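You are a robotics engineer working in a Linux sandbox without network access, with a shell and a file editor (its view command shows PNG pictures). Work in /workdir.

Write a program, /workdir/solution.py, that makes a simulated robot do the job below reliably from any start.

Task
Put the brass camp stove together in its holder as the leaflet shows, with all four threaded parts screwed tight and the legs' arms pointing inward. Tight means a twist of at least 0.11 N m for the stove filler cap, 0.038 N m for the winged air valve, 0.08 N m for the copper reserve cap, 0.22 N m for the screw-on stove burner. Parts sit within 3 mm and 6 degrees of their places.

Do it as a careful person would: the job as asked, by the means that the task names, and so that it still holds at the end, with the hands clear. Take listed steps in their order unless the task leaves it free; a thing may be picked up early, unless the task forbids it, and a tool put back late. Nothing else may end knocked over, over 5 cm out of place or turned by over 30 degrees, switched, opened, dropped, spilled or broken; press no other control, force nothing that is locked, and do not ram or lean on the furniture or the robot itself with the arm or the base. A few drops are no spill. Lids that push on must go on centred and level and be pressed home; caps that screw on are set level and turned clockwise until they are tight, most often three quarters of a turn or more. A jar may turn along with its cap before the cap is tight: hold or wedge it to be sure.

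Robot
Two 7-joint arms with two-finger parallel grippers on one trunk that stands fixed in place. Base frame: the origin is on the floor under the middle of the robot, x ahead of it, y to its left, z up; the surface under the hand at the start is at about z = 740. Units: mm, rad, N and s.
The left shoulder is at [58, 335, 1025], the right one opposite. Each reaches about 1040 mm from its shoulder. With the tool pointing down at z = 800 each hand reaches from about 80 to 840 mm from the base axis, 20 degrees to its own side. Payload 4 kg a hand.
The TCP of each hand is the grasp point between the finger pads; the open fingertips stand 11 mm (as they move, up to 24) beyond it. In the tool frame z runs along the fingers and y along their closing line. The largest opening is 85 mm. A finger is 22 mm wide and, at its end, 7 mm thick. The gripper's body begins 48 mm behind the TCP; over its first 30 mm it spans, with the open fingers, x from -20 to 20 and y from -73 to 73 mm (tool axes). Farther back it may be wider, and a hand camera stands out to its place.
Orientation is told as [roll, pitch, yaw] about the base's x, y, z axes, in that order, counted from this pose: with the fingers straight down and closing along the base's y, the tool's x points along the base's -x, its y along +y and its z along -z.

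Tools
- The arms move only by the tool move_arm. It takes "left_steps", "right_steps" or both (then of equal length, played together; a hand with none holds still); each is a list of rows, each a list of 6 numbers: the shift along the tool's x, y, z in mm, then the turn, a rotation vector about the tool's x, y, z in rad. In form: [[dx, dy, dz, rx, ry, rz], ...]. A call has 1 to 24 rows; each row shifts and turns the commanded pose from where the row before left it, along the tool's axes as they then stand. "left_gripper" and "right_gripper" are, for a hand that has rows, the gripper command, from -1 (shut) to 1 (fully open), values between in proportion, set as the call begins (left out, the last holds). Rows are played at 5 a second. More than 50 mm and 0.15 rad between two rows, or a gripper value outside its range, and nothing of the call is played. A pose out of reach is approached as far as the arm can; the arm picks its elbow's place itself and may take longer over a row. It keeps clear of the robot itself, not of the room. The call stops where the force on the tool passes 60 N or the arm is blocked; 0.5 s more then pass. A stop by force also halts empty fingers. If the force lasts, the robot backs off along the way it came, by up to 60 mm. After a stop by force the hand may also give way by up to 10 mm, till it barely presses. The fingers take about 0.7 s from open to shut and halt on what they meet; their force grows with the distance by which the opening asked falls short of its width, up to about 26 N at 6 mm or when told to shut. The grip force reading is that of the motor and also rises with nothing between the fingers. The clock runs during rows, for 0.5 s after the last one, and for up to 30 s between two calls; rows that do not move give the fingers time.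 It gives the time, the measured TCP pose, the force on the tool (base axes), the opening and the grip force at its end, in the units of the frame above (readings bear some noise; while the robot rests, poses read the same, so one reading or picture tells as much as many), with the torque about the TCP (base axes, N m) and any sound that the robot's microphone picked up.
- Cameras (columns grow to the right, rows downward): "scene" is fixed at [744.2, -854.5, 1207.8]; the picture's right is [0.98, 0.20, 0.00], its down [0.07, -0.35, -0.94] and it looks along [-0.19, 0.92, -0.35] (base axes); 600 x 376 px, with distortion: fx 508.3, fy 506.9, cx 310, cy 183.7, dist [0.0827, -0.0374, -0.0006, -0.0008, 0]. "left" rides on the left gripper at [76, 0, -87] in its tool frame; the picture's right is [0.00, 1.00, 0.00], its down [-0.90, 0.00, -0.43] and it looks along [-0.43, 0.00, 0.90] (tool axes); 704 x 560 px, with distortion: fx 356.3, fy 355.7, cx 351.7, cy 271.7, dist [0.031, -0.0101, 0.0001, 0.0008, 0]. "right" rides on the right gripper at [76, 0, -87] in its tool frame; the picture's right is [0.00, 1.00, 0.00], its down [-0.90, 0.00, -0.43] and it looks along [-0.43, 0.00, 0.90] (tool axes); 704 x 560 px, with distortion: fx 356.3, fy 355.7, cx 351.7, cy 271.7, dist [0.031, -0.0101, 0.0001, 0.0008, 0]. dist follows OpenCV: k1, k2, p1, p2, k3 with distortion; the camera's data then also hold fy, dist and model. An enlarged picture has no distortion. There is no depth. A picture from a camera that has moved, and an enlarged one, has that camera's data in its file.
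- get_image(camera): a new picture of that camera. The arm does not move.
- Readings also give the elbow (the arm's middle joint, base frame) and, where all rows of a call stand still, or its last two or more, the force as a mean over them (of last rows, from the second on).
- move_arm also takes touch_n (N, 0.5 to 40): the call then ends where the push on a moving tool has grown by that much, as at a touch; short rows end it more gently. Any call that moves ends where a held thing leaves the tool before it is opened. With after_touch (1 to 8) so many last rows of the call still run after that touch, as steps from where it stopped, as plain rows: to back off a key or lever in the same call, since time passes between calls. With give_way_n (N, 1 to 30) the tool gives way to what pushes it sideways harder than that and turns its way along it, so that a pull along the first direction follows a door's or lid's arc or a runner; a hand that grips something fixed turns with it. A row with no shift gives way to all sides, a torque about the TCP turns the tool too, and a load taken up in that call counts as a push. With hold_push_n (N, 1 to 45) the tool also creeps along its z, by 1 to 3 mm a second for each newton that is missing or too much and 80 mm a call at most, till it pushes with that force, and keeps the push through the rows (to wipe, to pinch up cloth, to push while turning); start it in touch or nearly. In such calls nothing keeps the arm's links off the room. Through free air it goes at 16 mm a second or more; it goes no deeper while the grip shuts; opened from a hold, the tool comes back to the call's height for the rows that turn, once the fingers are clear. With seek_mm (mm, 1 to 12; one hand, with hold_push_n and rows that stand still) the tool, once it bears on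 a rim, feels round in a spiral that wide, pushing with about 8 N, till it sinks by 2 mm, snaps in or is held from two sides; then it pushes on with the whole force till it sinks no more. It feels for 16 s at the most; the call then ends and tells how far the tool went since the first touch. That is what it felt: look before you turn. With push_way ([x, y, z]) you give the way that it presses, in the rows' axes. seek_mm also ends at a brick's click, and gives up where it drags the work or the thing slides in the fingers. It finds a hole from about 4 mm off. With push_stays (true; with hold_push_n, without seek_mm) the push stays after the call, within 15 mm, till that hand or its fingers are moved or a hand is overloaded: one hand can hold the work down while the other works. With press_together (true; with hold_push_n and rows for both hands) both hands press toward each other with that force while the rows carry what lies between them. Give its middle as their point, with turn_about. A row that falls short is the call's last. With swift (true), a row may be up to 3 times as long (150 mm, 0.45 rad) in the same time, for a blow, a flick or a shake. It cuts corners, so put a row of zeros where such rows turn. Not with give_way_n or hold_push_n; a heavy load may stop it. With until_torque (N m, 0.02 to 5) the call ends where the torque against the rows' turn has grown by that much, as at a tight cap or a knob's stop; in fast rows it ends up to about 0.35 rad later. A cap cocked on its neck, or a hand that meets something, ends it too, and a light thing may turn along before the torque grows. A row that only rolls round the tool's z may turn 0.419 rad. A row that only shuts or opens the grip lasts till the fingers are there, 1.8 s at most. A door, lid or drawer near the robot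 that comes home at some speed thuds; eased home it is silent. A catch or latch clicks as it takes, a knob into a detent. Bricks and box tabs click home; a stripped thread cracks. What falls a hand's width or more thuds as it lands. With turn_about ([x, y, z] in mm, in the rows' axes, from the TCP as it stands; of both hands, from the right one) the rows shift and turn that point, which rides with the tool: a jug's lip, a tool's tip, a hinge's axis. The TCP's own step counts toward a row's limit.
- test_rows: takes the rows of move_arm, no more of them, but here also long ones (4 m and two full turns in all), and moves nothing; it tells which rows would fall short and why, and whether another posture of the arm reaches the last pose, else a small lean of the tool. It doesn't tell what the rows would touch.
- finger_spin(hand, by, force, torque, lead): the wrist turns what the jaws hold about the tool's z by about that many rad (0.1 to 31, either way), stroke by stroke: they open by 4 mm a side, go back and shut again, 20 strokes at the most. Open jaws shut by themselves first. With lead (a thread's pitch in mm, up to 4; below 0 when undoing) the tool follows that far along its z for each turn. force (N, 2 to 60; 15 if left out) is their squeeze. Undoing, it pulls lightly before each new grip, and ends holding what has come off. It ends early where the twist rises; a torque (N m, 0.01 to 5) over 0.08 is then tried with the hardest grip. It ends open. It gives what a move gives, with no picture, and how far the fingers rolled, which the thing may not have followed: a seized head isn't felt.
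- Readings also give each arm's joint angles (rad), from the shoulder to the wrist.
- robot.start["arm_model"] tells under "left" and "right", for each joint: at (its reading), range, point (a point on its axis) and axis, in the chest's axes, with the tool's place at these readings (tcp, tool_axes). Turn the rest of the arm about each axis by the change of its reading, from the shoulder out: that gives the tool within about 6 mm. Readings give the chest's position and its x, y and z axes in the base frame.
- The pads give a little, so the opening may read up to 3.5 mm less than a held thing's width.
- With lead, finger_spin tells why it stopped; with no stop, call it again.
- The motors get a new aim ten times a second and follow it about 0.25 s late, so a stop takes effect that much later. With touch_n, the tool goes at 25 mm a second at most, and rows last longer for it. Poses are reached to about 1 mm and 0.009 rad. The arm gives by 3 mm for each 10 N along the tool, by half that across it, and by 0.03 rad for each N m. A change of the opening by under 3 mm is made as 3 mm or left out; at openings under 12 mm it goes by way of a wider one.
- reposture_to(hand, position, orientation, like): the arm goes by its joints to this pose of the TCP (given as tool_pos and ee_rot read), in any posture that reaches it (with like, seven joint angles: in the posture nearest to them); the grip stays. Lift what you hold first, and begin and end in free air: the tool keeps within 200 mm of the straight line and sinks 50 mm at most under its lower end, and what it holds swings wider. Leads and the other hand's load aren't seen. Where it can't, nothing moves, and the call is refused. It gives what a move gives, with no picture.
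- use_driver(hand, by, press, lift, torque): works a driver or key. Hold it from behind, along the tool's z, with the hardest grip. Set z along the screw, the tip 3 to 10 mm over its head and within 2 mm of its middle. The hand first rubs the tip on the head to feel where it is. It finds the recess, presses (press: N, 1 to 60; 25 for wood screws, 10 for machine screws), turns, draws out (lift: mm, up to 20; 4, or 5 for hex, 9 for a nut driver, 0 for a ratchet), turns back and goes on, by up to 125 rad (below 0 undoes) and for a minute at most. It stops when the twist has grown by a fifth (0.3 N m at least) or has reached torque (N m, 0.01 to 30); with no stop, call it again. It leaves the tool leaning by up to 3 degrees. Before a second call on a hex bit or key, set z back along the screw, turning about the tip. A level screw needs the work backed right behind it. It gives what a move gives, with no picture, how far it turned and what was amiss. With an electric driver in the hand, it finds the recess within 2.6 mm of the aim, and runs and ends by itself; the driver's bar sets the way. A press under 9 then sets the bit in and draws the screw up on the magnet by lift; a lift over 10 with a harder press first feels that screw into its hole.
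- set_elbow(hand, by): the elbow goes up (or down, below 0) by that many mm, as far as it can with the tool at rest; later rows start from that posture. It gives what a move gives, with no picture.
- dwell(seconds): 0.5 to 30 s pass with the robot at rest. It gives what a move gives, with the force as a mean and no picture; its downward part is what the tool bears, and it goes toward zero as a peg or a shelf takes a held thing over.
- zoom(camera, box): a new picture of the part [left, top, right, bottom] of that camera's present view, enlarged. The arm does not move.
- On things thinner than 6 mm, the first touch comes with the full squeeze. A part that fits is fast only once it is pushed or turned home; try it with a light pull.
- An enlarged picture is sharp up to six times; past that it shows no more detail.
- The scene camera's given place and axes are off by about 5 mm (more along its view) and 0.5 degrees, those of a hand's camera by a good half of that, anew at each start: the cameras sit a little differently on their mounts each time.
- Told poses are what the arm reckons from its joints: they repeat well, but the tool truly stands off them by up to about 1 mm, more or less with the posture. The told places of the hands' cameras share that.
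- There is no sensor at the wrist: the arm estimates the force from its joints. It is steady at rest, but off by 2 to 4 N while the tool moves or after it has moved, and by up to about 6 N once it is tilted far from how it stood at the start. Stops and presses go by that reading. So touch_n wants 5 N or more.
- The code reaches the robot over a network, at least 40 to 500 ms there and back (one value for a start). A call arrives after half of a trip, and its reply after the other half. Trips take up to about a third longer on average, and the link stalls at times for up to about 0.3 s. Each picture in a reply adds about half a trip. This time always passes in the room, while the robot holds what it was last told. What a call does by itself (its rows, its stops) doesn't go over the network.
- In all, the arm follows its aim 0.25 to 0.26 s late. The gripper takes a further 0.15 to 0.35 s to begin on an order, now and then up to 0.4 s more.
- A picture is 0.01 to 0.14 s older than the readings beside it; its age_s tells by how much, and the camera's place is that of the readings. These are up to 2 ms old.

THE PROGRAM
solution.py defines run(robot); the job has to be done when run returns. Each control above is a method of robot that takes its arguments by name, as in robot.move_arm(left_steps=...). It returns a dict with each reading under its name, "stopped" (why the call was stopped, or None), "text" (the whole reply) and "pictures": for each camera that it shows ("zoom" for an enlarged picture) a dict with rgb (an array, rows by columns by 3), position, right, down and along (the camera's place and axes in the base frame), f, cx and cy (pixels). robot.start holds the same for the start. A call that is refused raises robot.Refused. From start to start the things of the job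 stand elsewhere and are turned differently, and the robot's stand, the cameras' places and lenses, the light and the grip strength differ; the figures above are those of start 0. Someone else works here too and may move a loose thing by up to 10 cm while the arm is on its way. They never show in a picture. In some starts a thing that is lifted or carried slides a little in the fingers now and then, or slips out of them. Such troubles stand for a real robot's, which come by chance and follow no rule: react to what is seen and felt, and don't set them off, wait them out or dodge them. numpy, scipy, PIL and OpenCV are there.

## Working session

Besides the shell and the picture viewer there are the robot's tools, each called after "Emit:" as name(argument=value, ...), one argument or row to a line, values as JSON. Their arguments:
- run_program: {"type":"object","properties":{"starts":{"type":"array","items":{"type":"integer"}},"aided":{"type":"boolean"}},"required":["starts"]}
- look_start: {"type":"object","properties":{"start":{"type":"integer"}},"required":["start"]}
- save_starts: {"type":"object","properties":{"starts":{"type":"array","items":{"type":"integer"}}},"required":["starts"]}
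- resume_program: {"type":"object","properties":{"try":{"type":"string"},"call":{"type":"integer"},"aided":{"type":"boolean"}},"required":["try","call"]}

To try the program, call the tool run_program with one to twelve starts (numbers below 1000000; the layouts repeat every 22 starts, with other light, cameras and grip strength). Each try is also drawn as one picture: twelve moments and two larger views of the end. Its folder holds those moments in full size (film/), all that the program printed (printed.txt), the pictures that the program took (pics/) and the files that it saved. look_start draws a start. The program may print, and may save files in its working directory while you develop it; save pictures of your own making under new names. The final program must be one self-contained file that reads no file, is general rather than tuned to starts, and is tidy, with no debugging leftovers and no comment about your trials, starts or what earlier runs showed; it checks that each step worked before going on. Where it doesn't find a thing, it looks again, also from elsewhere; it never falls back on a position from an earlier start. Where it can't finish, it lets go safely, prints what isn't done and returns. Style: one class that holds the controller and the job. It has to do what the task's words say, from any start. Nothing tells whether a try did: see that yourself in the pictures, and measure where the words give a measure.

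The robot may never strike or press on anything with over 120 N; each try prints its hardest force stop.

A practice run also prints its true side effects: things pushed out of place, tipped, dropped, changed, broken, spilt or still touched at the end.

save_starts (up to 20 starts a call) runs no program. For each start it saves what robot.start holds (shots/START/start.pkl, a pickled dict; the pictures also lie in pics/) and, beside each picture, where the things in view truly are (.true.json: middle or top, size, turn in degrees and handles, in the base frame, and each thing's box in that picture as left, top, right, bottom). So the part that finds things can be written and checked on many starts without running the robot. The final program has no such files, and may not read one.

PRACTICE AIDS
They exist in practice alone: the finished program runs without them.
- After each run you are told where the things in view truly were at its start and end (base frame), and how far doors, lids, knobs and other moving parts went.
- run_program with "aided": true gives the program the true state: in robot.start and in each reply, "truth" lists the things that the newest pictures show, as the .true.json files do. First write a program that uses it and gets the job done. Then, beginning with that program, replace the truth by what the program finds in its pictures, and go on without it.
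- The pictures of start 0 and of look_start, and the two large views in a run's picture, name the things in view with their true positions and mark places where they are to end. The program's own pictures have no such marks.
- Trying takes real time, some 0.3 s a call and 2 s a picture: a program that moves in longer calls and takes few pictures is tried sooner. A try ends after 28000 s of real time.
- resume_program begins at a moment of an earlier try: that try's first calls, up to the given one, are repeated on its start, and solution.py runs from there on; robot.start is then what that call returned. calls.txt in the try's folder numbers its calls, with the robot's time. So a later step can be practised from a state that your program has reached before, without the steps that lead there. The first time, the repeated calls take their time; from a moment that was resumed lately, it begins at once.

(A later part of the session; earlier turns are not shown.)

```bash
cd /workdir; cat src/40_vision.py
```

```text
# ---------------------------------------------------------------- finding shapes in pictures

CELL = 2.5


def make_view(picture, screen=()):
    """A picture ready for measuring; screen holds the solids of the hand that may be in it."""
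    u, _, v = np.linalg.svd(np.c_[picture["right"], picture["down"], picture["along"]])
    told = frame(picture["position"], u @ v)
    levels = [cv2.GaussianBlur(np.log(picture["rgb"].astype(np.float32) + 20), (0, 0), .6)]
    for _ in range(4):
        levels.append(cv2.pyrDown(levels[-1]))
    return Record(told=told, pose=told, levels=levels, maps={}, white=np.zeros(3), screen=screen,
                  f=np.array([picture["f"], picture.get("fy", picture["f"])]),
                  centre=np.array([picture["cx"], picture["cy"]]), bend=picture.get("dist", (0, 0))[:2],
                  size=np.array(picture["rgb"].shape[1::-1]))


def project(view, points):
    p = (points - view.pose[:3, 3]) @ view.pose[:3, :3]
    flat = p[..., :2] / np.maximum(p[..., 2:], 1)
    r2 = np.minimum((flat * flat).sum(-1, keepdims=True), 2)
    return flat * (1 + view.bend[0] * r2 + view.bend[1] * r2 * r2) * view.f + view.centre


def shows(view, points, others=()):
    """Tells for each point whether it lies in the picture with nothing before it."""
    uv = project(view, points)
    seen = ((uv > 3) & (uv < view.size - 4)).all(1)
    if seen.any():
        seen[seen] = ~hidden([*view.screen, *others], points[seen], view.pose[:3, 3])
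    return seen


def pixel_size(view, point):
    return max((point - view.pose[:3, 3]) @ view.pose[:3, 2], 50) / view.f[0]


def level_for(view, point, millimetres):
    return int(np.clip(np.log2(millimetres / pixel_size(view, point)) + .3, 0, 4))


def sample(image, uv):
    grid = uv.reshape(-1, uv.shape[-2], 2).astype(np.float32)
    values = cv2.remap(image, grid, None, cv2.INTER_LINEAR, borderMode=cv2.BORDER_REPLICATE)
    return values.reshape(*uv.shape[:-1], -1)


def in_the_way(view, point, size, solids):
    """Those solids that stand near the line of sight to a thing of this size."""
    line = point + np.linspace(0, 1, 16)[:, None] * unit(view.pose[:3, 3] - point) * 240
    return [s for s in solids if distance([s], line).min() < size + 10]


def visible_outline(thing, pose, view, others):
    points, across = outline(thing, pose, view.pose[:3, 3])
    seen = shows(view, points + unit(view.pose[:3, 3] - points) * 2.5, others) if len(points) else []
    return points[seen], across[seen]


def edges_near(view, points, across, step):
    """Offsets and strengths of the picture's edges on short lines across the given edge points."""
    middle = points.mean(0)
    step = max(step, .75 * pixel_size(view, middle))
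    level = level_for(view, middle, step)
    along = np.cross(unit(view.pose[:3, 3] - points), across)
    k = np.arange(-9, 10)
    uv = project(view, points)
    du, dv = (project(view, points + way * step) - uv for way in (across, along))
    grid = uv[:, None, None] + k[:, None, None] * du[:, None, None] + np.arange(-2, 3)[:, None] * dv[:, None, None]
    values = sample(view.levels[level], grid.reshape(len(points), -1, 2) / 2 ** level)
    values = values.reshape(len(points), len(k), 5, 3).mean(2)
    slope = np.linalg.norm(values[:, 2:] - values[:, :-2], axis=-1)
    a, b, c = slope[:, 1:-3], slope[:, 2:-2], slope[:, 3:-1]
    rise = np.maximum(b - np.minimum(slope[:, :-4], slope[:, 4:]), 0) * ((b >= a) & (b > c))
    offsets = (k[3:-3] + np.clip(.5 * (a - c) / np.minimum(a - 2 * b + c, -1e-6), -.5, .5)) * step
    return offsets, rise ** 2 / (rise ** 2 + .06 ** 2), step


def fit(thing, pose, views, freedom, steps, others=(), axes=np.eye(3), swell=.1):
    """Moves a shape until its edges lie on those in the pictures.

    freedom is how far it may be off: three shifts (mm) and three turns (degrees), in the given axes;
    swell is how much wider or narrower than it is the shape may look.
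    The result tells the share of its edges that were found, and their surplus over those that were not.
    """
    stiff = (np.r_[np.array(freedom) * np.repeat([1, np.pi / 180], 3), swell] + 1e-5) ** -2
    size = np.linalg.norm(thing.points - thing.middle, axis=1).max()
    blocks = [in_the_way(view, apply(pose, thing.middle), size, others) for view in views]
    moved = np.zeros(7)
    for step in steps:
        middle = apply(pose, thing.middle)
        rows = []
        for view, block in zip(views, blocks):
            points, across = visible_outline(thing, pose, view, block)
            if len(points) > 5:
                offsets, strengths, used = edges_near(view, points, across, step)
                rows.append(np.c_[across @ axes, np.cross(points - middle, across) @ axes, np.ones(len(points)),
                                  np.full(len(points), used), offsets, strengths])
        if not rows:
            return Record(pose=pose, share=0.0, surplus=0.0, count=0)
        rates, used, offsets, strengths = np.split(np.vstack(rows), [7, 8, 21], axis=1)
        change = np.zeros(7)
        for width in (2.4, 1.8, 1.4, 1.1, 1.0):
            pull = strengths * np.exp(-.5 * ((offsets - (rates @ change)[:, None]) / (width * used)) ** 2)
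            total = pull.sum(1)
            weight = total / (total + .15) / (4 * used[:, 0] ** 2)
            aim = (pull * offsets).sum(1) / (total + 1e-9)
            change = np.linalg.solve(rates.T @ (rates * weight[:, None]) + np.diag(stiff),
                                     rates.T @ (weight * aim) - stiff * moved)
        moved[:6] += change[:6]
        turn = Rotation.from_rotvec(axes @ change[3:6]).as_matrix()
        pose = frame(middle + axes @ change[:3], turn) @ frame(-middle) @ pose
    found = pull.max(1)
    return Record(pose=pose, share=float(found.mean()), surplus=float((found - .4).sum()), count=len(found))


def edge_maps(view, level):
    """For eight directions, how much each pixel looks like an edge across that direction."""
    if level not in view.maps:
        gx, gy = (cv2.Sobel(view.levels[level], -1, *order) / 4 for order in ((1, 0), (0, 1)))
        xx, xy, yy = (gx * gx).sum(2), (gx * gy).sum(2), (gy * gy).sum(2)
        power = xx + yy + 1e-9
        maps = [((xx * c * c + 2 * xy * c * s + yy * s * s) / power) ** 4 * power / (power + .12 ** 2)
                for c, s in ((np.cos(at), np.sin(at)) for at in np.arange(8) * np.pi / 8)]
        view.maps[level] = np.pad(255 * np.array(maps), ((0, 0), (1, 1), (1, 1)), constant_values=50).astype(np.uint8)
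    return view.maps[level]


def search(thing, poses, shifts, views, grain, others=(), keep=4):
    """Tries each pose with each shift and gives the best few; grain is the spacing of the shifts."""
    middle = apply(poses[0], thing.middle) + shifts.mean(0)
    size = np.linalg.norm(thing.points - thing.middle, axis=1).max()
    blocks = [in_the_way(view, middle, size, others) for view in views]
    ranked = []
    for pose in poses:
        total, weight = np.zeros(len(shifts)), .3
        for view, block in zip(views, blocks):
            points, across = outline(thing, pose, view.pose[:3, 3])
            every = max(1, len(points) // 70)
            points, across = points[::every], across[::every]
            seen = shows(view, points + unit(view.pose[:3, 3] - points) * (2.5 + 2 * grain), block)
            if seen.sum() < 6:
                continue
            points, across = points[seen], across[seen]
            level = level_for(view, middle, grain * .7)
            maps = edge_maps(view, level)
            way = project(view, points + across) - project(view, points)
            bins = np.round(np.arctan2(way[:, 1], way[:, 0]) * 8 / np.pi).astype(int) % 8
            uv = np.clip(project(view, points + shifts[:, None]) / 2 ** level + 1.5, 0,
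                         np.array(maps.shape[:0:-1]) - 1).astype(int)
            total += maps[bins, uv[..., 1], uv[..., 0]].sum(1) / 255 / len(seen)
            weight += seen.mean()
        ranked.append((total.max() / weight, shifted(pose, shifts[total.argmax()])))
    ranked.sort(key=lambda entry: -entry[0])
    return [Record(pose=pose, share=share) for share, pose in ranked[:keep]]


def lattice(xs, ys, zs=(0,)):
    return np.array(list(itertools.product(xs, ys, zs)), float)


def spread(reach, step):
    return np.arange(-round(reach / step), round(reach / step) + 1) * step


def colours(view, points, millimetres):
    """Log colours at the points, with the camera's cast taken out."""
    level = level_for(view, points.mean(0), millimetres)
    uv = project(view, points) / 2 ** level
    rows = np.resize(uv, (-(-len(uv) // 500), 500, 2))
    return sample(view.levels[level], rows).reshape(-1, 3)[:len(uv)] - view.white


def greyest(logs):
    """The middle colour of the greyer half of these."""
    strength = np.linalg.norm(logs - logs.mean(1, keepdims=True), axis=1)
    return np.median(logs[strength <= np.median(strength)], axis=0)


def likeness(colour, logs):
    """How well log colours, counted from the table's grey, suit a material: from 0 to 1."""
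    def above(value, limit, soft):
        return 1 / (1 + np.exp(np.clip((limit - value) / soft, -30, 30)))

    red, yellow, light = logs[:, 0] - logs[:, 1], logs[:, 1] - logs[:, 2], logs.mean(1)
    gold, warmth = yellow - 1.5 * red, red + yellow
    return {"brass": lambda: above(gold, .12, .025) * above(yellow, .25, .04),
            "copper": lambda: above(-gold, .2, .03) * above(red, .2, .03),
            "black": lambda: above(-light, .45, .06) * above(-warmth, -.15, .04),
            "steel": lambda: above(-abs(gold), -.16, .025) * above(-warmth, -.55, .06),
            "wood": lambda: above(warmth, .22, .04) * above(-abs(gold), -.14, .025),
            "green": lambda: above(-red, .15, .03),
            "paper": lambda: above(light, .12, .04) * above(-warmth, -.18, .04)}[colour]()


def vote(colour, points, views, millimetres, others=()):
    """How well each point shows a material in those pictures that see it, and how many do."""
    total, count = np.zeros(len(points)), np.zeros(len(points))
    for view in views:
        seen = shows(view, points, others)
        if seen.any():
            total[seen] += likeness(colour, colours(view, points[seen], millimetres))
            count += seen
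    return total, count


def tint(thing, colour, pose, views, others=()):
    """The share of a thing that shows its colour."""
    total, count = vote(colour, apply(pose, thing.core), views, 1, others)
    return total.sum() / (count.sum() + 3)


def peaks(scores, places, apart, count):
    """Indices of the best places that lie so far apart."""
    scores, found = scores.copy(), []
    while len(found) < count and scores.max(initial=0) > 0:
        found.append(scores.argmax())
        scores[np.linalg.norm(places - places[found[-1]], axis=1) < apart] = 0
    return found


def find_large(thing, colour, base, views, others=(), tries=5):
    """A thing that stands level with its origin at this height, anywhere before the robot."""
    xs, ys = np.arange(100, 1200, 10.0), np.arange(-650, 650, 10.0)
    places, maps = lattice(xs, ys), {}
    layers = np.round(thing.core[:, 2] / 25) * 25
    for layer in set(layers):
        points = places + Z * (base + layer)
        total, count = vote(colour, points, views, 6, others)
        maps[layer] = (total / (count + 1) * (distance(others, points) > 0)).reshape(len(xs), -1)
    scores = []
    for yaw in range(0, 360, 10):
        cells = np.round(apply(turned(Z, yaw), thing.core)[:, :2] / 10).astype(int)
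        scores.append(sum(np.roll(maps[layer], -cell, (0, 1)) for layer, cell in zip(layers, cells)).ravel())
    found, scores = [], np.array(scores)
    for at in peaks(scores.max(0), places, 80, tries):
        poses = [frame(places[at] + Z * base) @ turned(Z, yaw) for yaw in range(0, 360, 6)]
        found += search(thing, poses, lattice(spread(66, 6), spread(66, 6)), views, 7, others, 3)
    fits = [fit(thing, each.pose, views, (12, 12, 0, 0, 0, 6), (4, 3, 2, 1.5, 1.5), others) for each in found]
    for each in fits:
        each.score = each.share * each.count / (each.count + len(thing.edges) / 4) \
            * tint(thing, colour, each.pose, views, others) ** .5
    return sorted(fits, key=lambda each: -each.score)


def calibrate(views, body):
    """The body's pose and how a camera sits on its mount, from its pictures of the body from many sides."""
    marks = lattice((-60, 60), (-60, 60), (50, 90))
    fits = [fit(BODY, body, [view], (6, 6, 6, 1, 1, 2), (2.5, 1.8, 1.2, .8, .5, .4, .3)) for view in views]
    seen = [project(view, apply(found.pose, marks)) for view, found in zip(views, fits)]

    def unpack(x):
        mount = frame(x[3:6], Rotation.from_rotvec(x[6:] / 500).as_matrix())
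        for view in views:
            view.pose = view.told @ mount
        return shifted(body, (*x[:2], 0)) @ turned(Z, x[2]), mount

    def misses(x):
        points = apply(unpack(x)[0], marks)
        return np.concatenate([x[3:] / 6] + [(project(view, points) - uv).ravel() * pixel_size(view, points[0])
                                             * found.share for view, found, uv in zip(views, fits, seen)])

    return unpack(optimize.least_squares(misses, np.zeros(9), loss="soft_l1", f_scale=.5).x)


def lying(kind, rests, step):
    """Turns that tilt and roll a part as listed and point it every way, about step degrees apart."""
    turns = []
    for tilt, roll in rests:
        count = int(360 * np.sin(np.radians(tilt)) / step)
        ways = np.arange(count) * 360 / count if count else kind.looks
        turns += [turned(Z, way) @ turned(Y, tilt) @ turned(Z, roll) @ frame(-kind.shape.middle) for way in ways]
    return turns


def best_fits(kind, found, views, grain, others):
    """Fits a part from each of these finds; the fits that explain most come first."""
    freedom = [2 * grain] * 3 + [np.degrees(3 * grain / kind.size)] * 3
    fits = [fit(kind.shape, each.pose, views, freedom, grain * np.array([.6, .45, .3, .2, .15]), others)
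            for each in found]
    for each in fits:
        each.tint = tint(kind.shape, kind.colour, each.pose, views, others)
        each.score = each.share * each.count / (each.count + len(kind.shape.edges) / 8) * min(1, .2 + 1.3 * each.tint)
    return sorted(fits, key=lambda each: -each.score)


def closest_fit(kind, pose, views, others):
    """The pose of a part in close pictures: as expected if that fits well, else any way it may lie there."""
    found = best_fits(kind, [Record(pose=pose)], views, 2, others)
    shifts = lattice(spread(12, 2), spread(12, 2), spread(6, 2))
    middle = frame(apply(pose, kind.shape.middle))
    leaning = [(tilt, roll) for tilt in np.linspace(0, 180, 9)[1:-1] for roll in (kind.looks if kind is VALVE else [0])]
    for rests, step in ((kind.rests, np.clip(340 / kind.size, 5, 22)), (leaning, 22)):
        if found[0].score < .5:
            poses = [middle @ turn for turn in lying(kind, rests, step)]
            found += best_fits(kind, search(kind.shape, poses, shifts, views, 2, others, 5), views, 2, others)
            found.sort(key=lambda each: -each.score)
    if kind is WINDSHIELD:
        found[0].pose = max((found[0].pose, found[0].pose @ frame((0, 0, 70)) @ turned(X, 180)),
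                            key=lambda each: holes_below(each, views, others))
    return found[0]


def holes_below(pose, views, others):
    """How much the windshield's wall looks perforated near its lower end."""
    round_wall = np.array([turned(Z, at)[:3, 0] for at in range(0, 360, 3)])
    changes = [0.0]
    for view, radius, height in itertools.product(views, (27.2, 29.3), (9, 11, 16, 18)):
        points = apply(pose, round_wall * radius + Z * height)
        seen = shows(view, points, [*others, *placed(WINDSHIELD.shape.solids, pose)])
        light = colours(view, points, .5).mean(1)
        changes += list(abs(light - np.roll(light, 2))[seen & np.roll(seen, 2)])
    return np.percentile(changes, 85)


def held_fit(kind, tool, in_hand, views, others):
    """The pose of a part between the fingers, where it can only slide and turn along the pads."""
    fine = fit(kind.shape, tool @ in_hand, views, (1, .3, 2, .5, 3, 1), (1.2, .8, .5, .3, .25), others, tool[:3, :3])
    poses = [tool @ turned(Y, pivot) @ in_hand for pivot in spread(24, min(6, 200 / kind.size))]
    shifts = lattice(spread(10, 2), [0], spread(14, 2)) @ tool[:3, :3].T
    slid = [fit(kind.shape, each.pose, views, (3, .3, 3, .5, 5, 1), (1.5, 1, .6, .3, .25), others, tool[:3, :3])
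            for each in search(kind.shape, poses, shifts, views, 2, others, 2)]
    best = max(slid, key=lambda each: each.surplus)
    return best if best.share > max(1.15 * fine.share, .33) and best.surplus > fine.surplus else fine


def squeezed(planned, actual):
    """A part's pose in the hand once the pads have centred it as planned; along the pads it stays as it was."""
    off = np.linalg.inv(planned) @ actual
    planned = planned @ turned(Z, heading(off[:3, 0] + np.cross(off[:3, 1], Z)))
    off = actual @ np.linalg.inv(planned)
    return frame(off[:3, 3] * [1, 0, 1]) @ turned(Y, np.degrees(turn_between(np.eye(4), off)[1])) @ planned


def ground(solids, places):
    """The places, set down on the highest wide top under each."""
    places = np.c_[places[:, :2], np.full(len(places), TABLE)]
    for s in solids:
        if s.radius > 100 and s.pose[2, 2] > .99 and s.z[1] - s.z[0] < 20:
            top = s.pose[2, 3] + s.z[1]
            places[(distance([s], places * [1, 1, 0] + Z * (top - .5)) < 0) & (places[:, 2] < top), 2] = top
    return places


def standing_out(image, mask):
    """How far each cell's colour is from the usual one near it; cells at the mask's rim are not judged."""
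    filled = np.where(mask[..., None], image, np.median(image[mask], axis=0))
    usual = cv2.medianBlur(np.clip(filled * 80 + 128.5, 0, 255).astype(np.uint8), 39) / 80 - 1.6
    return np.where(cv2.erode(mask.astype(np.uint8), np.ones((5, 5))), np.linalg.norm(image - usual, axis=2), np.inf)


def chart(views, middle, reach, solids):
    """A map of the flat tops round a place: what each picture shows there and how much that stands out in all."""
    axis = spread(reach, CELL)
    places = ground(solids, middle + lattice(axis, axis)).reshape(len(axis), -1, 3)
    odd, layers = np.full(places.shape[:2], np.inf), []
    for view in views:
        seen = shows(view, places.reshape(-1, 3) + Z, solids).reshape(odd.shape)
        if seen.any():
            image = np.zeros(places.shape, np.float32)
            image[seen] = colours(view, places[seen], CELL * .7)
            layers.append((seen, image[seen]))
            for top in set(places[seen, 2]):
                odd = np.minimum(odd, standing_out(image, seen & (places[..., 2] == top)))
    return Record(views=views, places=places, layers=layers, odd=np.where(odd < 9, np.clip(odd / .25, 0, 1), .4))


def coloured(area, colour):
    """How well each cell of a chart shows a material."""
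    total, count = np.zeros(area.odd.shape), np.full(area.odd.shape, .3)
    for seen, logs in area.layers:
        total[seen] += likeness(colour, logs)
        count += seen
    return total / count


def heaps(area):
    """Solids round the heaps of green cloth in a charted area."""
    cloth = cv2.morphologyEx((coloured(area, "green") > .55).astype(np.uint8), cv2.MORPH_OPEN, np.ones((5, 5)))
    count, labels = cv2.connectedComponents(cloth)
    patches = [area.places[labels == label, :2] for label in range(1, count)]
    return [prism(cells[spatial.ConvexHull(cells).vertices], TABLE, TABLE + 130) for cells in patches if len(cells) > 200]


def beyond(corners, points):
    """How far each point lies outside the corners' convex outline, seen from above."""
    walls = spatial.ConvexHull(corners[:, :2]).equations
    return (points[..., :2] @ walls[:, :2].T + walls[:, 2]).max(-1)


def footprint(kind, turn):
    """A filter for a chart that answers to a part's outline with nothing round it."""
    axis = spread(kind.size + 16, CELL)
    away = beyond(apply(turn, kind.shape.points), lattice(axis, axis)).reshape(len(axis), -1)
    inside, halo = away < 1, (away > 6) & (away < 14)
    return inside / inside.sum() - .6 * halo / halo.sum()


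def hunt(kind, area, marks, others):
    """The likeliest poses of a part that rests somewhere in a charted area, one for each place."""
    filled = [Record(**{**vars(s), "bore": 0}) for s in others]
    free = np.minimum(*(distance(filled, area.places + Z * height) for height in (7, 16))) > 3
    near_kit = np.interp(beyond(marks, area.places), (60, 140), (1, .4))
    signs = coloured(area, kind.colour) * (.15 + area.odd) * free * near_kit
    turns = lying(kind, kind.rests, np.clip(400 / kind.size, 6, 24))
    turns = [shifted(turn, -Z * apply(turn, kind.shape.points)[:, 2].min()) for turn in turns]
    lure = np.max([cv2.filter2D(signs, -1, footprint(kind, turn)) for turn in turns], axis=0).ravel()
    places, found = area.places.reshape(-1, 3), []
    shifts = lattice(*[spread(min(6 + kind.size / 3, 21), 3)] * 2, (0, 4, 9))
    for at in peaks(lure, places, min(kind.size + 8, 32), 20 if kind.colour == "steel" else 6):
        views = [view for view in area.views if shows(view, places[at, None] + Z * 10)[0]]
        if views and lure[at] > .25 * lure.max():
            poses = [shifted(turn, places[at]) for turn in turns]
            best = best_fits(kind, search(kind.shape, poses, shifts, views, 3, others, 3), views, 3, others)[0]
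            best.promise = best.score * lure[at] ** .5 * (distance(filled, apply(best.pose, kind.shape.core)) > 0).mean()
            found.append(best)
    middles = np.array([apply(each.pose, kind.shape.middle) for each in found])
    return [found[at] for at in peaks(np.array([each.promise for each in found]), middles, 15, 4)]
```

```bash
cd /workdir; sed -n 1,300p src/50_job.py
```

```text
# ---------------------------------------------------------------- the job

class StoveJob:
    """Works with one arm at a time and keeps track of where everything is.

    A step that goes wrong raises RuntimeError; the part is then looked for and tried again.
    """

    def __init__(self, robot):
        self.robot, self.reply = robot, dict(robot.start)
        self.hand, self.still, self.held, self.taken_at = "left", True, None, None
        self.lenses = {camera: make_view(robot.start["pictures"][camera]) for camera in CAMERAS}
        self.mounts = {camera: np.eye(4) for camera in CAMERAS}
        self.offsets = {camera: np.zeros(3) for camera in CAMERAS}
        self.whites = {camera: np.zeros(3) for camera in CAMERAS}
        self.body, self.fixtures, self.marks = None, [], np.zeros((0, 3))
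        self.parts = [Record(kind=kind, seat=kind.seats[ORDER[:i].count(kind)], pose=None, last=None, leads=[],
                             done=False) for i, kind in enumerate(ORDER)]

    # ------------------------------------------------------------ moving

    def call(self, control, **arguments):
        try:
            self.reply.update(getattr(self.robot, control)(**arguments))
        except self.robot.Refused as refusal:
            raise RuntimeError(f"{control} was refused: {refusal}") from refusal
        self.still = control in ("dwell", "zoom")
        if self.held and self.opening() < self.held.width - 4.5:
            part, self.held = self.held, None
            part.pose, part.last = None, self.tool()[:3, 3]
            raise RuntimeError("it slipped in the fingers")
        return self.reply["stopped"]

    def tool(self):
        axes = Rotation.from_euler("xyz", self.reply[self.hand + "_ee_rot"]).as_matrix()
        return frame(self.reply[self.hand + "_tool_pos"] + self.offsets[self.hand], axes) @ POINTING_DOWN

    def opening(self):
        return float(np.clip(self.reply[self.hand + "_finger_gap"], 0, FULL_OPENING))

    def rows(self, rows, **options):
        return self.call("move_arm", **{self.hand + "_steps": np.array(rows, float).tolist()}, **options)

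    def play(self, poses, step=48, **options):
        """Moves from where the tool is through the poses and tells why it stopped, if it did."""
        rows = []
        for start, goal in zip([self.tool(), *poses], poses):
            count = int(max(gap_between(start, goal) / step, np.linalg.norm(turn_between(start, goal)) / .145)) + 1
            way = between(start, goal, count)
            rows += [[*(np.linalg.inv(a) @ b)[:3, 3], *turn_between(a, b)] for a, b in zip(way, way[1:])]
        for first in range(0, len(rows), 24):
            if self.rows(rows[first:first + 24], **options):
                break
        return self.reply["stopped"]

    def settle(self, goal):
        """Takes out what is left between the tool and a pose that it has nearly reached."""
        for _ in range(3):
            if gap_between(self.tool(), goal) < .3 and np.linalg.norm(turn_between(self.tool(), goal)) < .005:
                break
            self.play([goal], 5)

    def grip(self, opening):
        opening = min(opening, FULL_OPENING)
        if abs(opening - self.opening()) > 2:
            self.rows([np.zeros(6)], **{self.hand + "_gripper": 2 * opening / FULL_OPENING - 1})

    def obstacles(self, *but):
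        solids = [*self.fixtures, *(placed(BODY.solids, self.body) if self.body is not None else [])]
        for part in self.parts:
            if part.pose is not None and not any(part is other for other in (self.held, *but)):
                solids += placed(part.kind.shape.solids, part.pose)
        return solids

    def balls(self):
        balls = hand_balls(self.opening())
        return np.vstack([balls, load_balls(self.held.kind, self.held.in_hand)]) if self.held else balls

    def travel(self, goal):
        """Goes to a pose in free air along a way that is clear of everything known."""
        for _ in range(3):
            way = route(self.hand, self.tool(), goal, self.balls(), self.obstacles())
            if way is None:
                raise RuntimeError("no clear way")
            self.play(way)
            if gap_between(self.tool(), goal) < 6 and np.linalg.norm(turn_between(self.tool(), goal)) < .04:
                return
            self.unwind()
        raise RuntimeError("the arm did not get there")

    def unwind(self):
        """Brings an arm that fell short back into the posture that the routes are planned for."""
        self.play([raised(self.hand, self.tool(), 1080)])
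        goal = parking(self.hand)
        self.call("reposture_to", hand=self.hand, position=goal[:3, 3].tolist(),
                  orientation=Rotation.from_matrix((goal @ POINTING_DOWN)[:3, :3]).as_euler("xyz").tolist(),
                  like=posture(self.hand, goal[None]).joints[0].tolist())

    def use(self, hand):
        """Parks the other arm and makes this one the working arm."""
        self.hand = next(other for other in SIDES if other != hand)
        if gap_between(self.tool(), parking(self.hand)) > 30:
            self.travel(parking(self.hand))
        self.hand = hand

    # ------------------------------------------------------------ looking

    def snap(self, camera, box):
        if not self.still:
            self.call("dwell", seconds=.5)
        self.call("zoom", camera=camera, box=[int(round(v)) for v in box])
        view = make_view(self.reply["pictures"]["zoom"], placed(hand_solids(self.opening()), self.tool()))
        view.camera = camera
        return self.corrected(view)

    def corrected(self, view):
        """The picture with what has been learnt about its camera applied."""
        view.pose = shifted(view.told, self.offsets[view.camera]) @ self.mounts[view.camera]
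        view.white = self.whites[view.camera]
        return view

    def look(self, point, radius, camera=None):
        """An enlarged picture of what lies within radius of the point, by the working hand or another camera."""
        camera = camera or self.hand
        lens = self.lenses[camera]
        eye = (self.tool() @ CAMERA if camera == self.hand else lens.told) @ self.mounts[camera]
        p = apply(np.linalg.inv(eye), point)
        half = lens.size * np.clip(radius * lens.f[0] / max(p[2], 50) / lens.size[1], 1 / 12, 1 / 2)
        corner = np.clip(p[:2] / max(p[2], 50) * lens.f + lens.centre - half, 0, lens.size - 2 * half)
        return self.snap(camera, [*corner, *(corner + 2 * half)])

    def side_view(self, pose, kind):
        """The scene camera's picture of the stove and of a part on or over it."""
        top = max(apply(pose, kind.shape.points)[:, 2].max(), self.body[2, 3] + 100)
        return self.look((*self.body[:2, 3], (top + self.body[2, 3]) / 2 + 10), (top - self.body[2, 3]) / 2 + 25, "scene")

    def look_round(self, points, radius, backs, count, but=(), lowest=0, twist=0.0):
        """Yields pictures of the points from several sides."""
        poses = standpoints(self.hand, points.mean(0), backs, self.balls(), self.obstacles(), lowest)
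        for pose in pick_standpoints(self.hand, poses, self.tool(), points, self.obstacles(*but), count, twist):
            self.travel(pose)
            yield self.look(points.mean(0), radius)

    def overview(self, hand):
        """Pictures of the whole table from well above all that stands on it."""
        self.use(hand)
        width, height = self.lenses[hand].size
        for x, pitch, share in ((400, -28, 1), (350, 0, .57), (560, 0, .57), (700, -18, .57)):
            self.travel(attitude(0, pitch, (x, 10 + 160 * SIDES[hand], 1060)))
            for left in sorted({0, 1 - share}):
                yield self.snap(hand, [left * width, 0, (left + share) * width, share * height])

    def scan(self, middles):
        """Pictures of the table round each of these places, from two or three sides."""
        for middle in middles:
            self.use(self.handiest(middle))
            yield from self.look_round(middle + lattice((-80, 0, 80), (-80, 0, 80), [15]), 170, (190, 250, 310),
                                       2 if len(middles) > 1 else 3, lowest=925)

    def calibrate(self, hand):
        """Learns from the stove's body how this hand's camera sits, and tells where this hand finds the body."""
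        self.use(hand)
        points = apply(self.body, [(0, 0, 100), (30, 0, 80), (-30, 0, 80)])
        views = list(self.look_round(points, 105, (110, 170, 260), 4, lowest=925, twist=.8))
        body = self.body
        for _ in range(2):
            body, self.mounts[hand] = calibrate(views, body)
        if fit(BODY, body, views, (1, 1, 1, .2, .2, 1), (.8, .5)).share < .3:
            raise LookupError("the stove's body was not found")
        return body

    def calibrate_scene(self):
        view = self.look(self.body[:3, 3] + Z * 45, 90, "scene")
        seen = search(BODY_IN_HOLDER, [self.body], lattice(spread(30, 2), spread(30, 2)) @ view.pose[:3, :3].T, [view], 2)
        seen = fit(BODY, seen[0].pose, [view], (6, 6, 6, .4, .4, .4), (2, 1.5, 1, .7, .5, .4))
        self.mounts["scene"] = np.linalg.inv(view.told) @ self.body @ np.linalg.inv(seen.pose) @ view.told

    def survey_stove(self):
        """Finds the stove's body and the leaflet, calibrates the cameras and gives the pictures from above."""
        for view in self.lenses.values():
            view.white = greyest(view.levels[3].reshape(-1, 3))
        views = [view for hand in SIDES for view in self.overview(hand)]
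        for view in views:
            view.white = self.lenses[view.camera].white
        every = [*self.lenses.values(), *views]
        self.body = find_large(BODY_IN_HOLDER, "brass", BODY_FOOT, every)[0].pose
        ring = np.array([apply(self.body @ turned(Z, at), (radius, 0, -9))
                         for radius in (130, 160, 190) for at in range(0, 360, 6)])
        for camera, lens in self.lenses.items():
            own = [lens, *(view for view in views if view.camera == camera)]
            greys = [colours(view, ring, 2)[shows(view, ring, self.obstacles())] + view.white for view in own]
            self.whites[camera] = lens.white = greyest(np.vstack(greys))
        every = [*self.lenses.values(), *map(self.corrected, views)]
        leaflet = find_large(LEAFLET, "paper", TABLE, every, self.obstacles(), 6)[0].pose
        self.fixtures = [s for x, y in ((8, -8), (-8, -8)) for s in placed(LEAFLET.solids, leaflet @ frame((x, y, 0)))]
        self.fixtures += placed(HOLDER.solids, self.body)
        bodies = {hand: self.calibrate(hand) for hand in reversed(SIDES)}
        self.body, self.offsets["right"] = bodies["left"], (bodies["left"] - bodies["right"])[:3, 3]
        self.fixtures[-len(HOLDER.solids):] = placed(HOLDER.solids, self.body)
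        self.marks = apply(self.body, HOLDER.points)
        self.calibrate_scene()
        return [self.corrected(view) for view in views if view.f[0] > 1.2 * self.lenses[view.camera].f[0]]

    def survey_board(self, board, fittings, views):
        """Finds a wooden board and which way round it lies."""
        pose = find_large(board, "wood", TABLE, views, self.obstacles())[0].pose
        pose = max(pose, pose @ turned(Z, 180),
                   key=lambda each: fit(fittings, each, views, (2, 2, 0, 0, 0, 1), (1.5, 1, .6)).share)
        self.fixtures += placed(board.solids + fittings.solids, pose)
        self.marks = np.vstack([self.marks, apply(pose, board.points)])
        return pose

    def survey(self):
        """Finds the stove, what stands round it and all the loose parts."""
        views = self.survey_stove()
        rack = self.survey_board(RACK, RACK_FITTINGS, views)
        self.survey_board(BOARD, BOARD_FITTINGS, views)
        area = chart(views, self.body[:3, 3], 470, self.obstacles())
        self.fixtures += heaps(area)
        for part, block in zip([part for part in self.parts if part.kind is LEG], LEG_BLOCKS):
            part.pose = rack @ block
        doubtful = []
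        for kind in (RING, BURNER, CUP, FILLER, RESERVE, VALVE, OUTER, WINDSHIELD, INNER):
            part, found = self.parts[ORDER.index(kind)], hunt(kind, area, self.marks, self.obstacles())
            part.pose, *part.leads = [each.pose for each in found] or [None]
            if not found or (len(found) > 1 and found[1].promise > .75 * found[0].promise):
                doubtful.append(part)
        for part in doubtful:
            self.locate(part)

    def handiest(self, point):
        """The hand that gets at a point best; the working one keeps the turn unless the other is much better."""
        def ease(hand):
            room = posture(hand, attitude(0, 0, point + Z * 60)[None]).span_room[0]
            return min(room, .7) + .45 * (hand == self.hand)
        return max(SIDES, key=ease)

    def inspect(self, part, pose):
        """Looks closely at where a part should be and gives the best fit of it there."""
        kind, middle = part.kind, apply(pose, part.kind.shape.middle)
        self.use(self.handiest(middle))
        points = middle + lattice((-.4, .4), (-.4, .4), [.2]) * kind.size
        views, others, found = [], self.obstacles(part), Record(pose=pose, score=0)
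        for view in self.look_round(points, kind.size + 22, (kind.size + 85, kind.size + 140), 3, [part]):
            views.append(view)
            if len(views) > 1:
                found = closest_fit(kind, pose, views, others)
                if found.score > .48:
                    break
        if found.score > .3 and gap_between(found.pose, self.body @ part.seat) < 25:
            views.append(self.side_view(found.pose, kind))
            part.pose = found.pose = fit(kind.shape, found.pose, views, (1, 1, 2, 2, 2, 2), (1, .6, .4, .3), others).pose
            self.refit_body(views)
        return found

    def guesses(self, part):
        """Yields poses in which a part may be: where it was, then what new pictures near and far suggest."""
        if part.pose is not None:
            part.last = part.pose[:3, 3]
            yield part.pose
        elif part.last is not None and np.linalg.norm((part.last - self.body[:3, 3])[:2]) < 110:
            yield self.body @ part.seat
        while part.leads:
            yield part.leads.pop(0)
        everywhere = apply(self.body, lattice((-200, 20, 240), (-150, 90)))
        for middles, reach in ([] if part.last is None else [([part.last], 200)]) + [(everywhere, 470)]:
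            middles = ground([], np.array(middles))
            area = chart(list(self.scan(middles)), middles.mean(0), reach, self.obstacles(part))
            yield from (each.pose for each in hunt(part.kind, area, self.marks, self.obstacles(part)))

    def locate(self, part):
        """Finds out exactly how a part lies."""
        fits = []
        for pose in self.guesses(part):
            part.pose = pose
            fits.append(self.inspect(part, pose))
            if fits[-1].score > .4:
                break
        best = max(fits, key=lambda each: each.score, default=None)
        if best is None or best.score < .3:
            part.pose = None
            raise LookupError(f"the {part.kind.name} was not found")
        part.pose, part.leads = best.pose, []

    def refit_body(self, views):
        """Follows the body, which can shift in its holder, with all that is mounted on it."""
        others = [s for part in self.parts if part.pose is not None for s in placed(
            part.kind.shape.solids, self.tool() @ part.in_hand if part is self.held else part.pose)]
        found = fit(BODY, self.body, views, (2, 2, 1, .15, .15, 2), (1.5, 1, .6, .4, .3), others)
        if found.share > .2 and found.count > 40:
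            moved = found.pose @ np.linalg.inv(self.body)
            self.body = found.pose @ frame(axes=found.pose[:3, :3].T @ turned(Z, heading(found.pose[:3, 0]))[:3, :3])
            for part in self.parts:
                if part.done:
                    part.pose = moved @ part.pose
        return found

    def refit_held(self, views):
```

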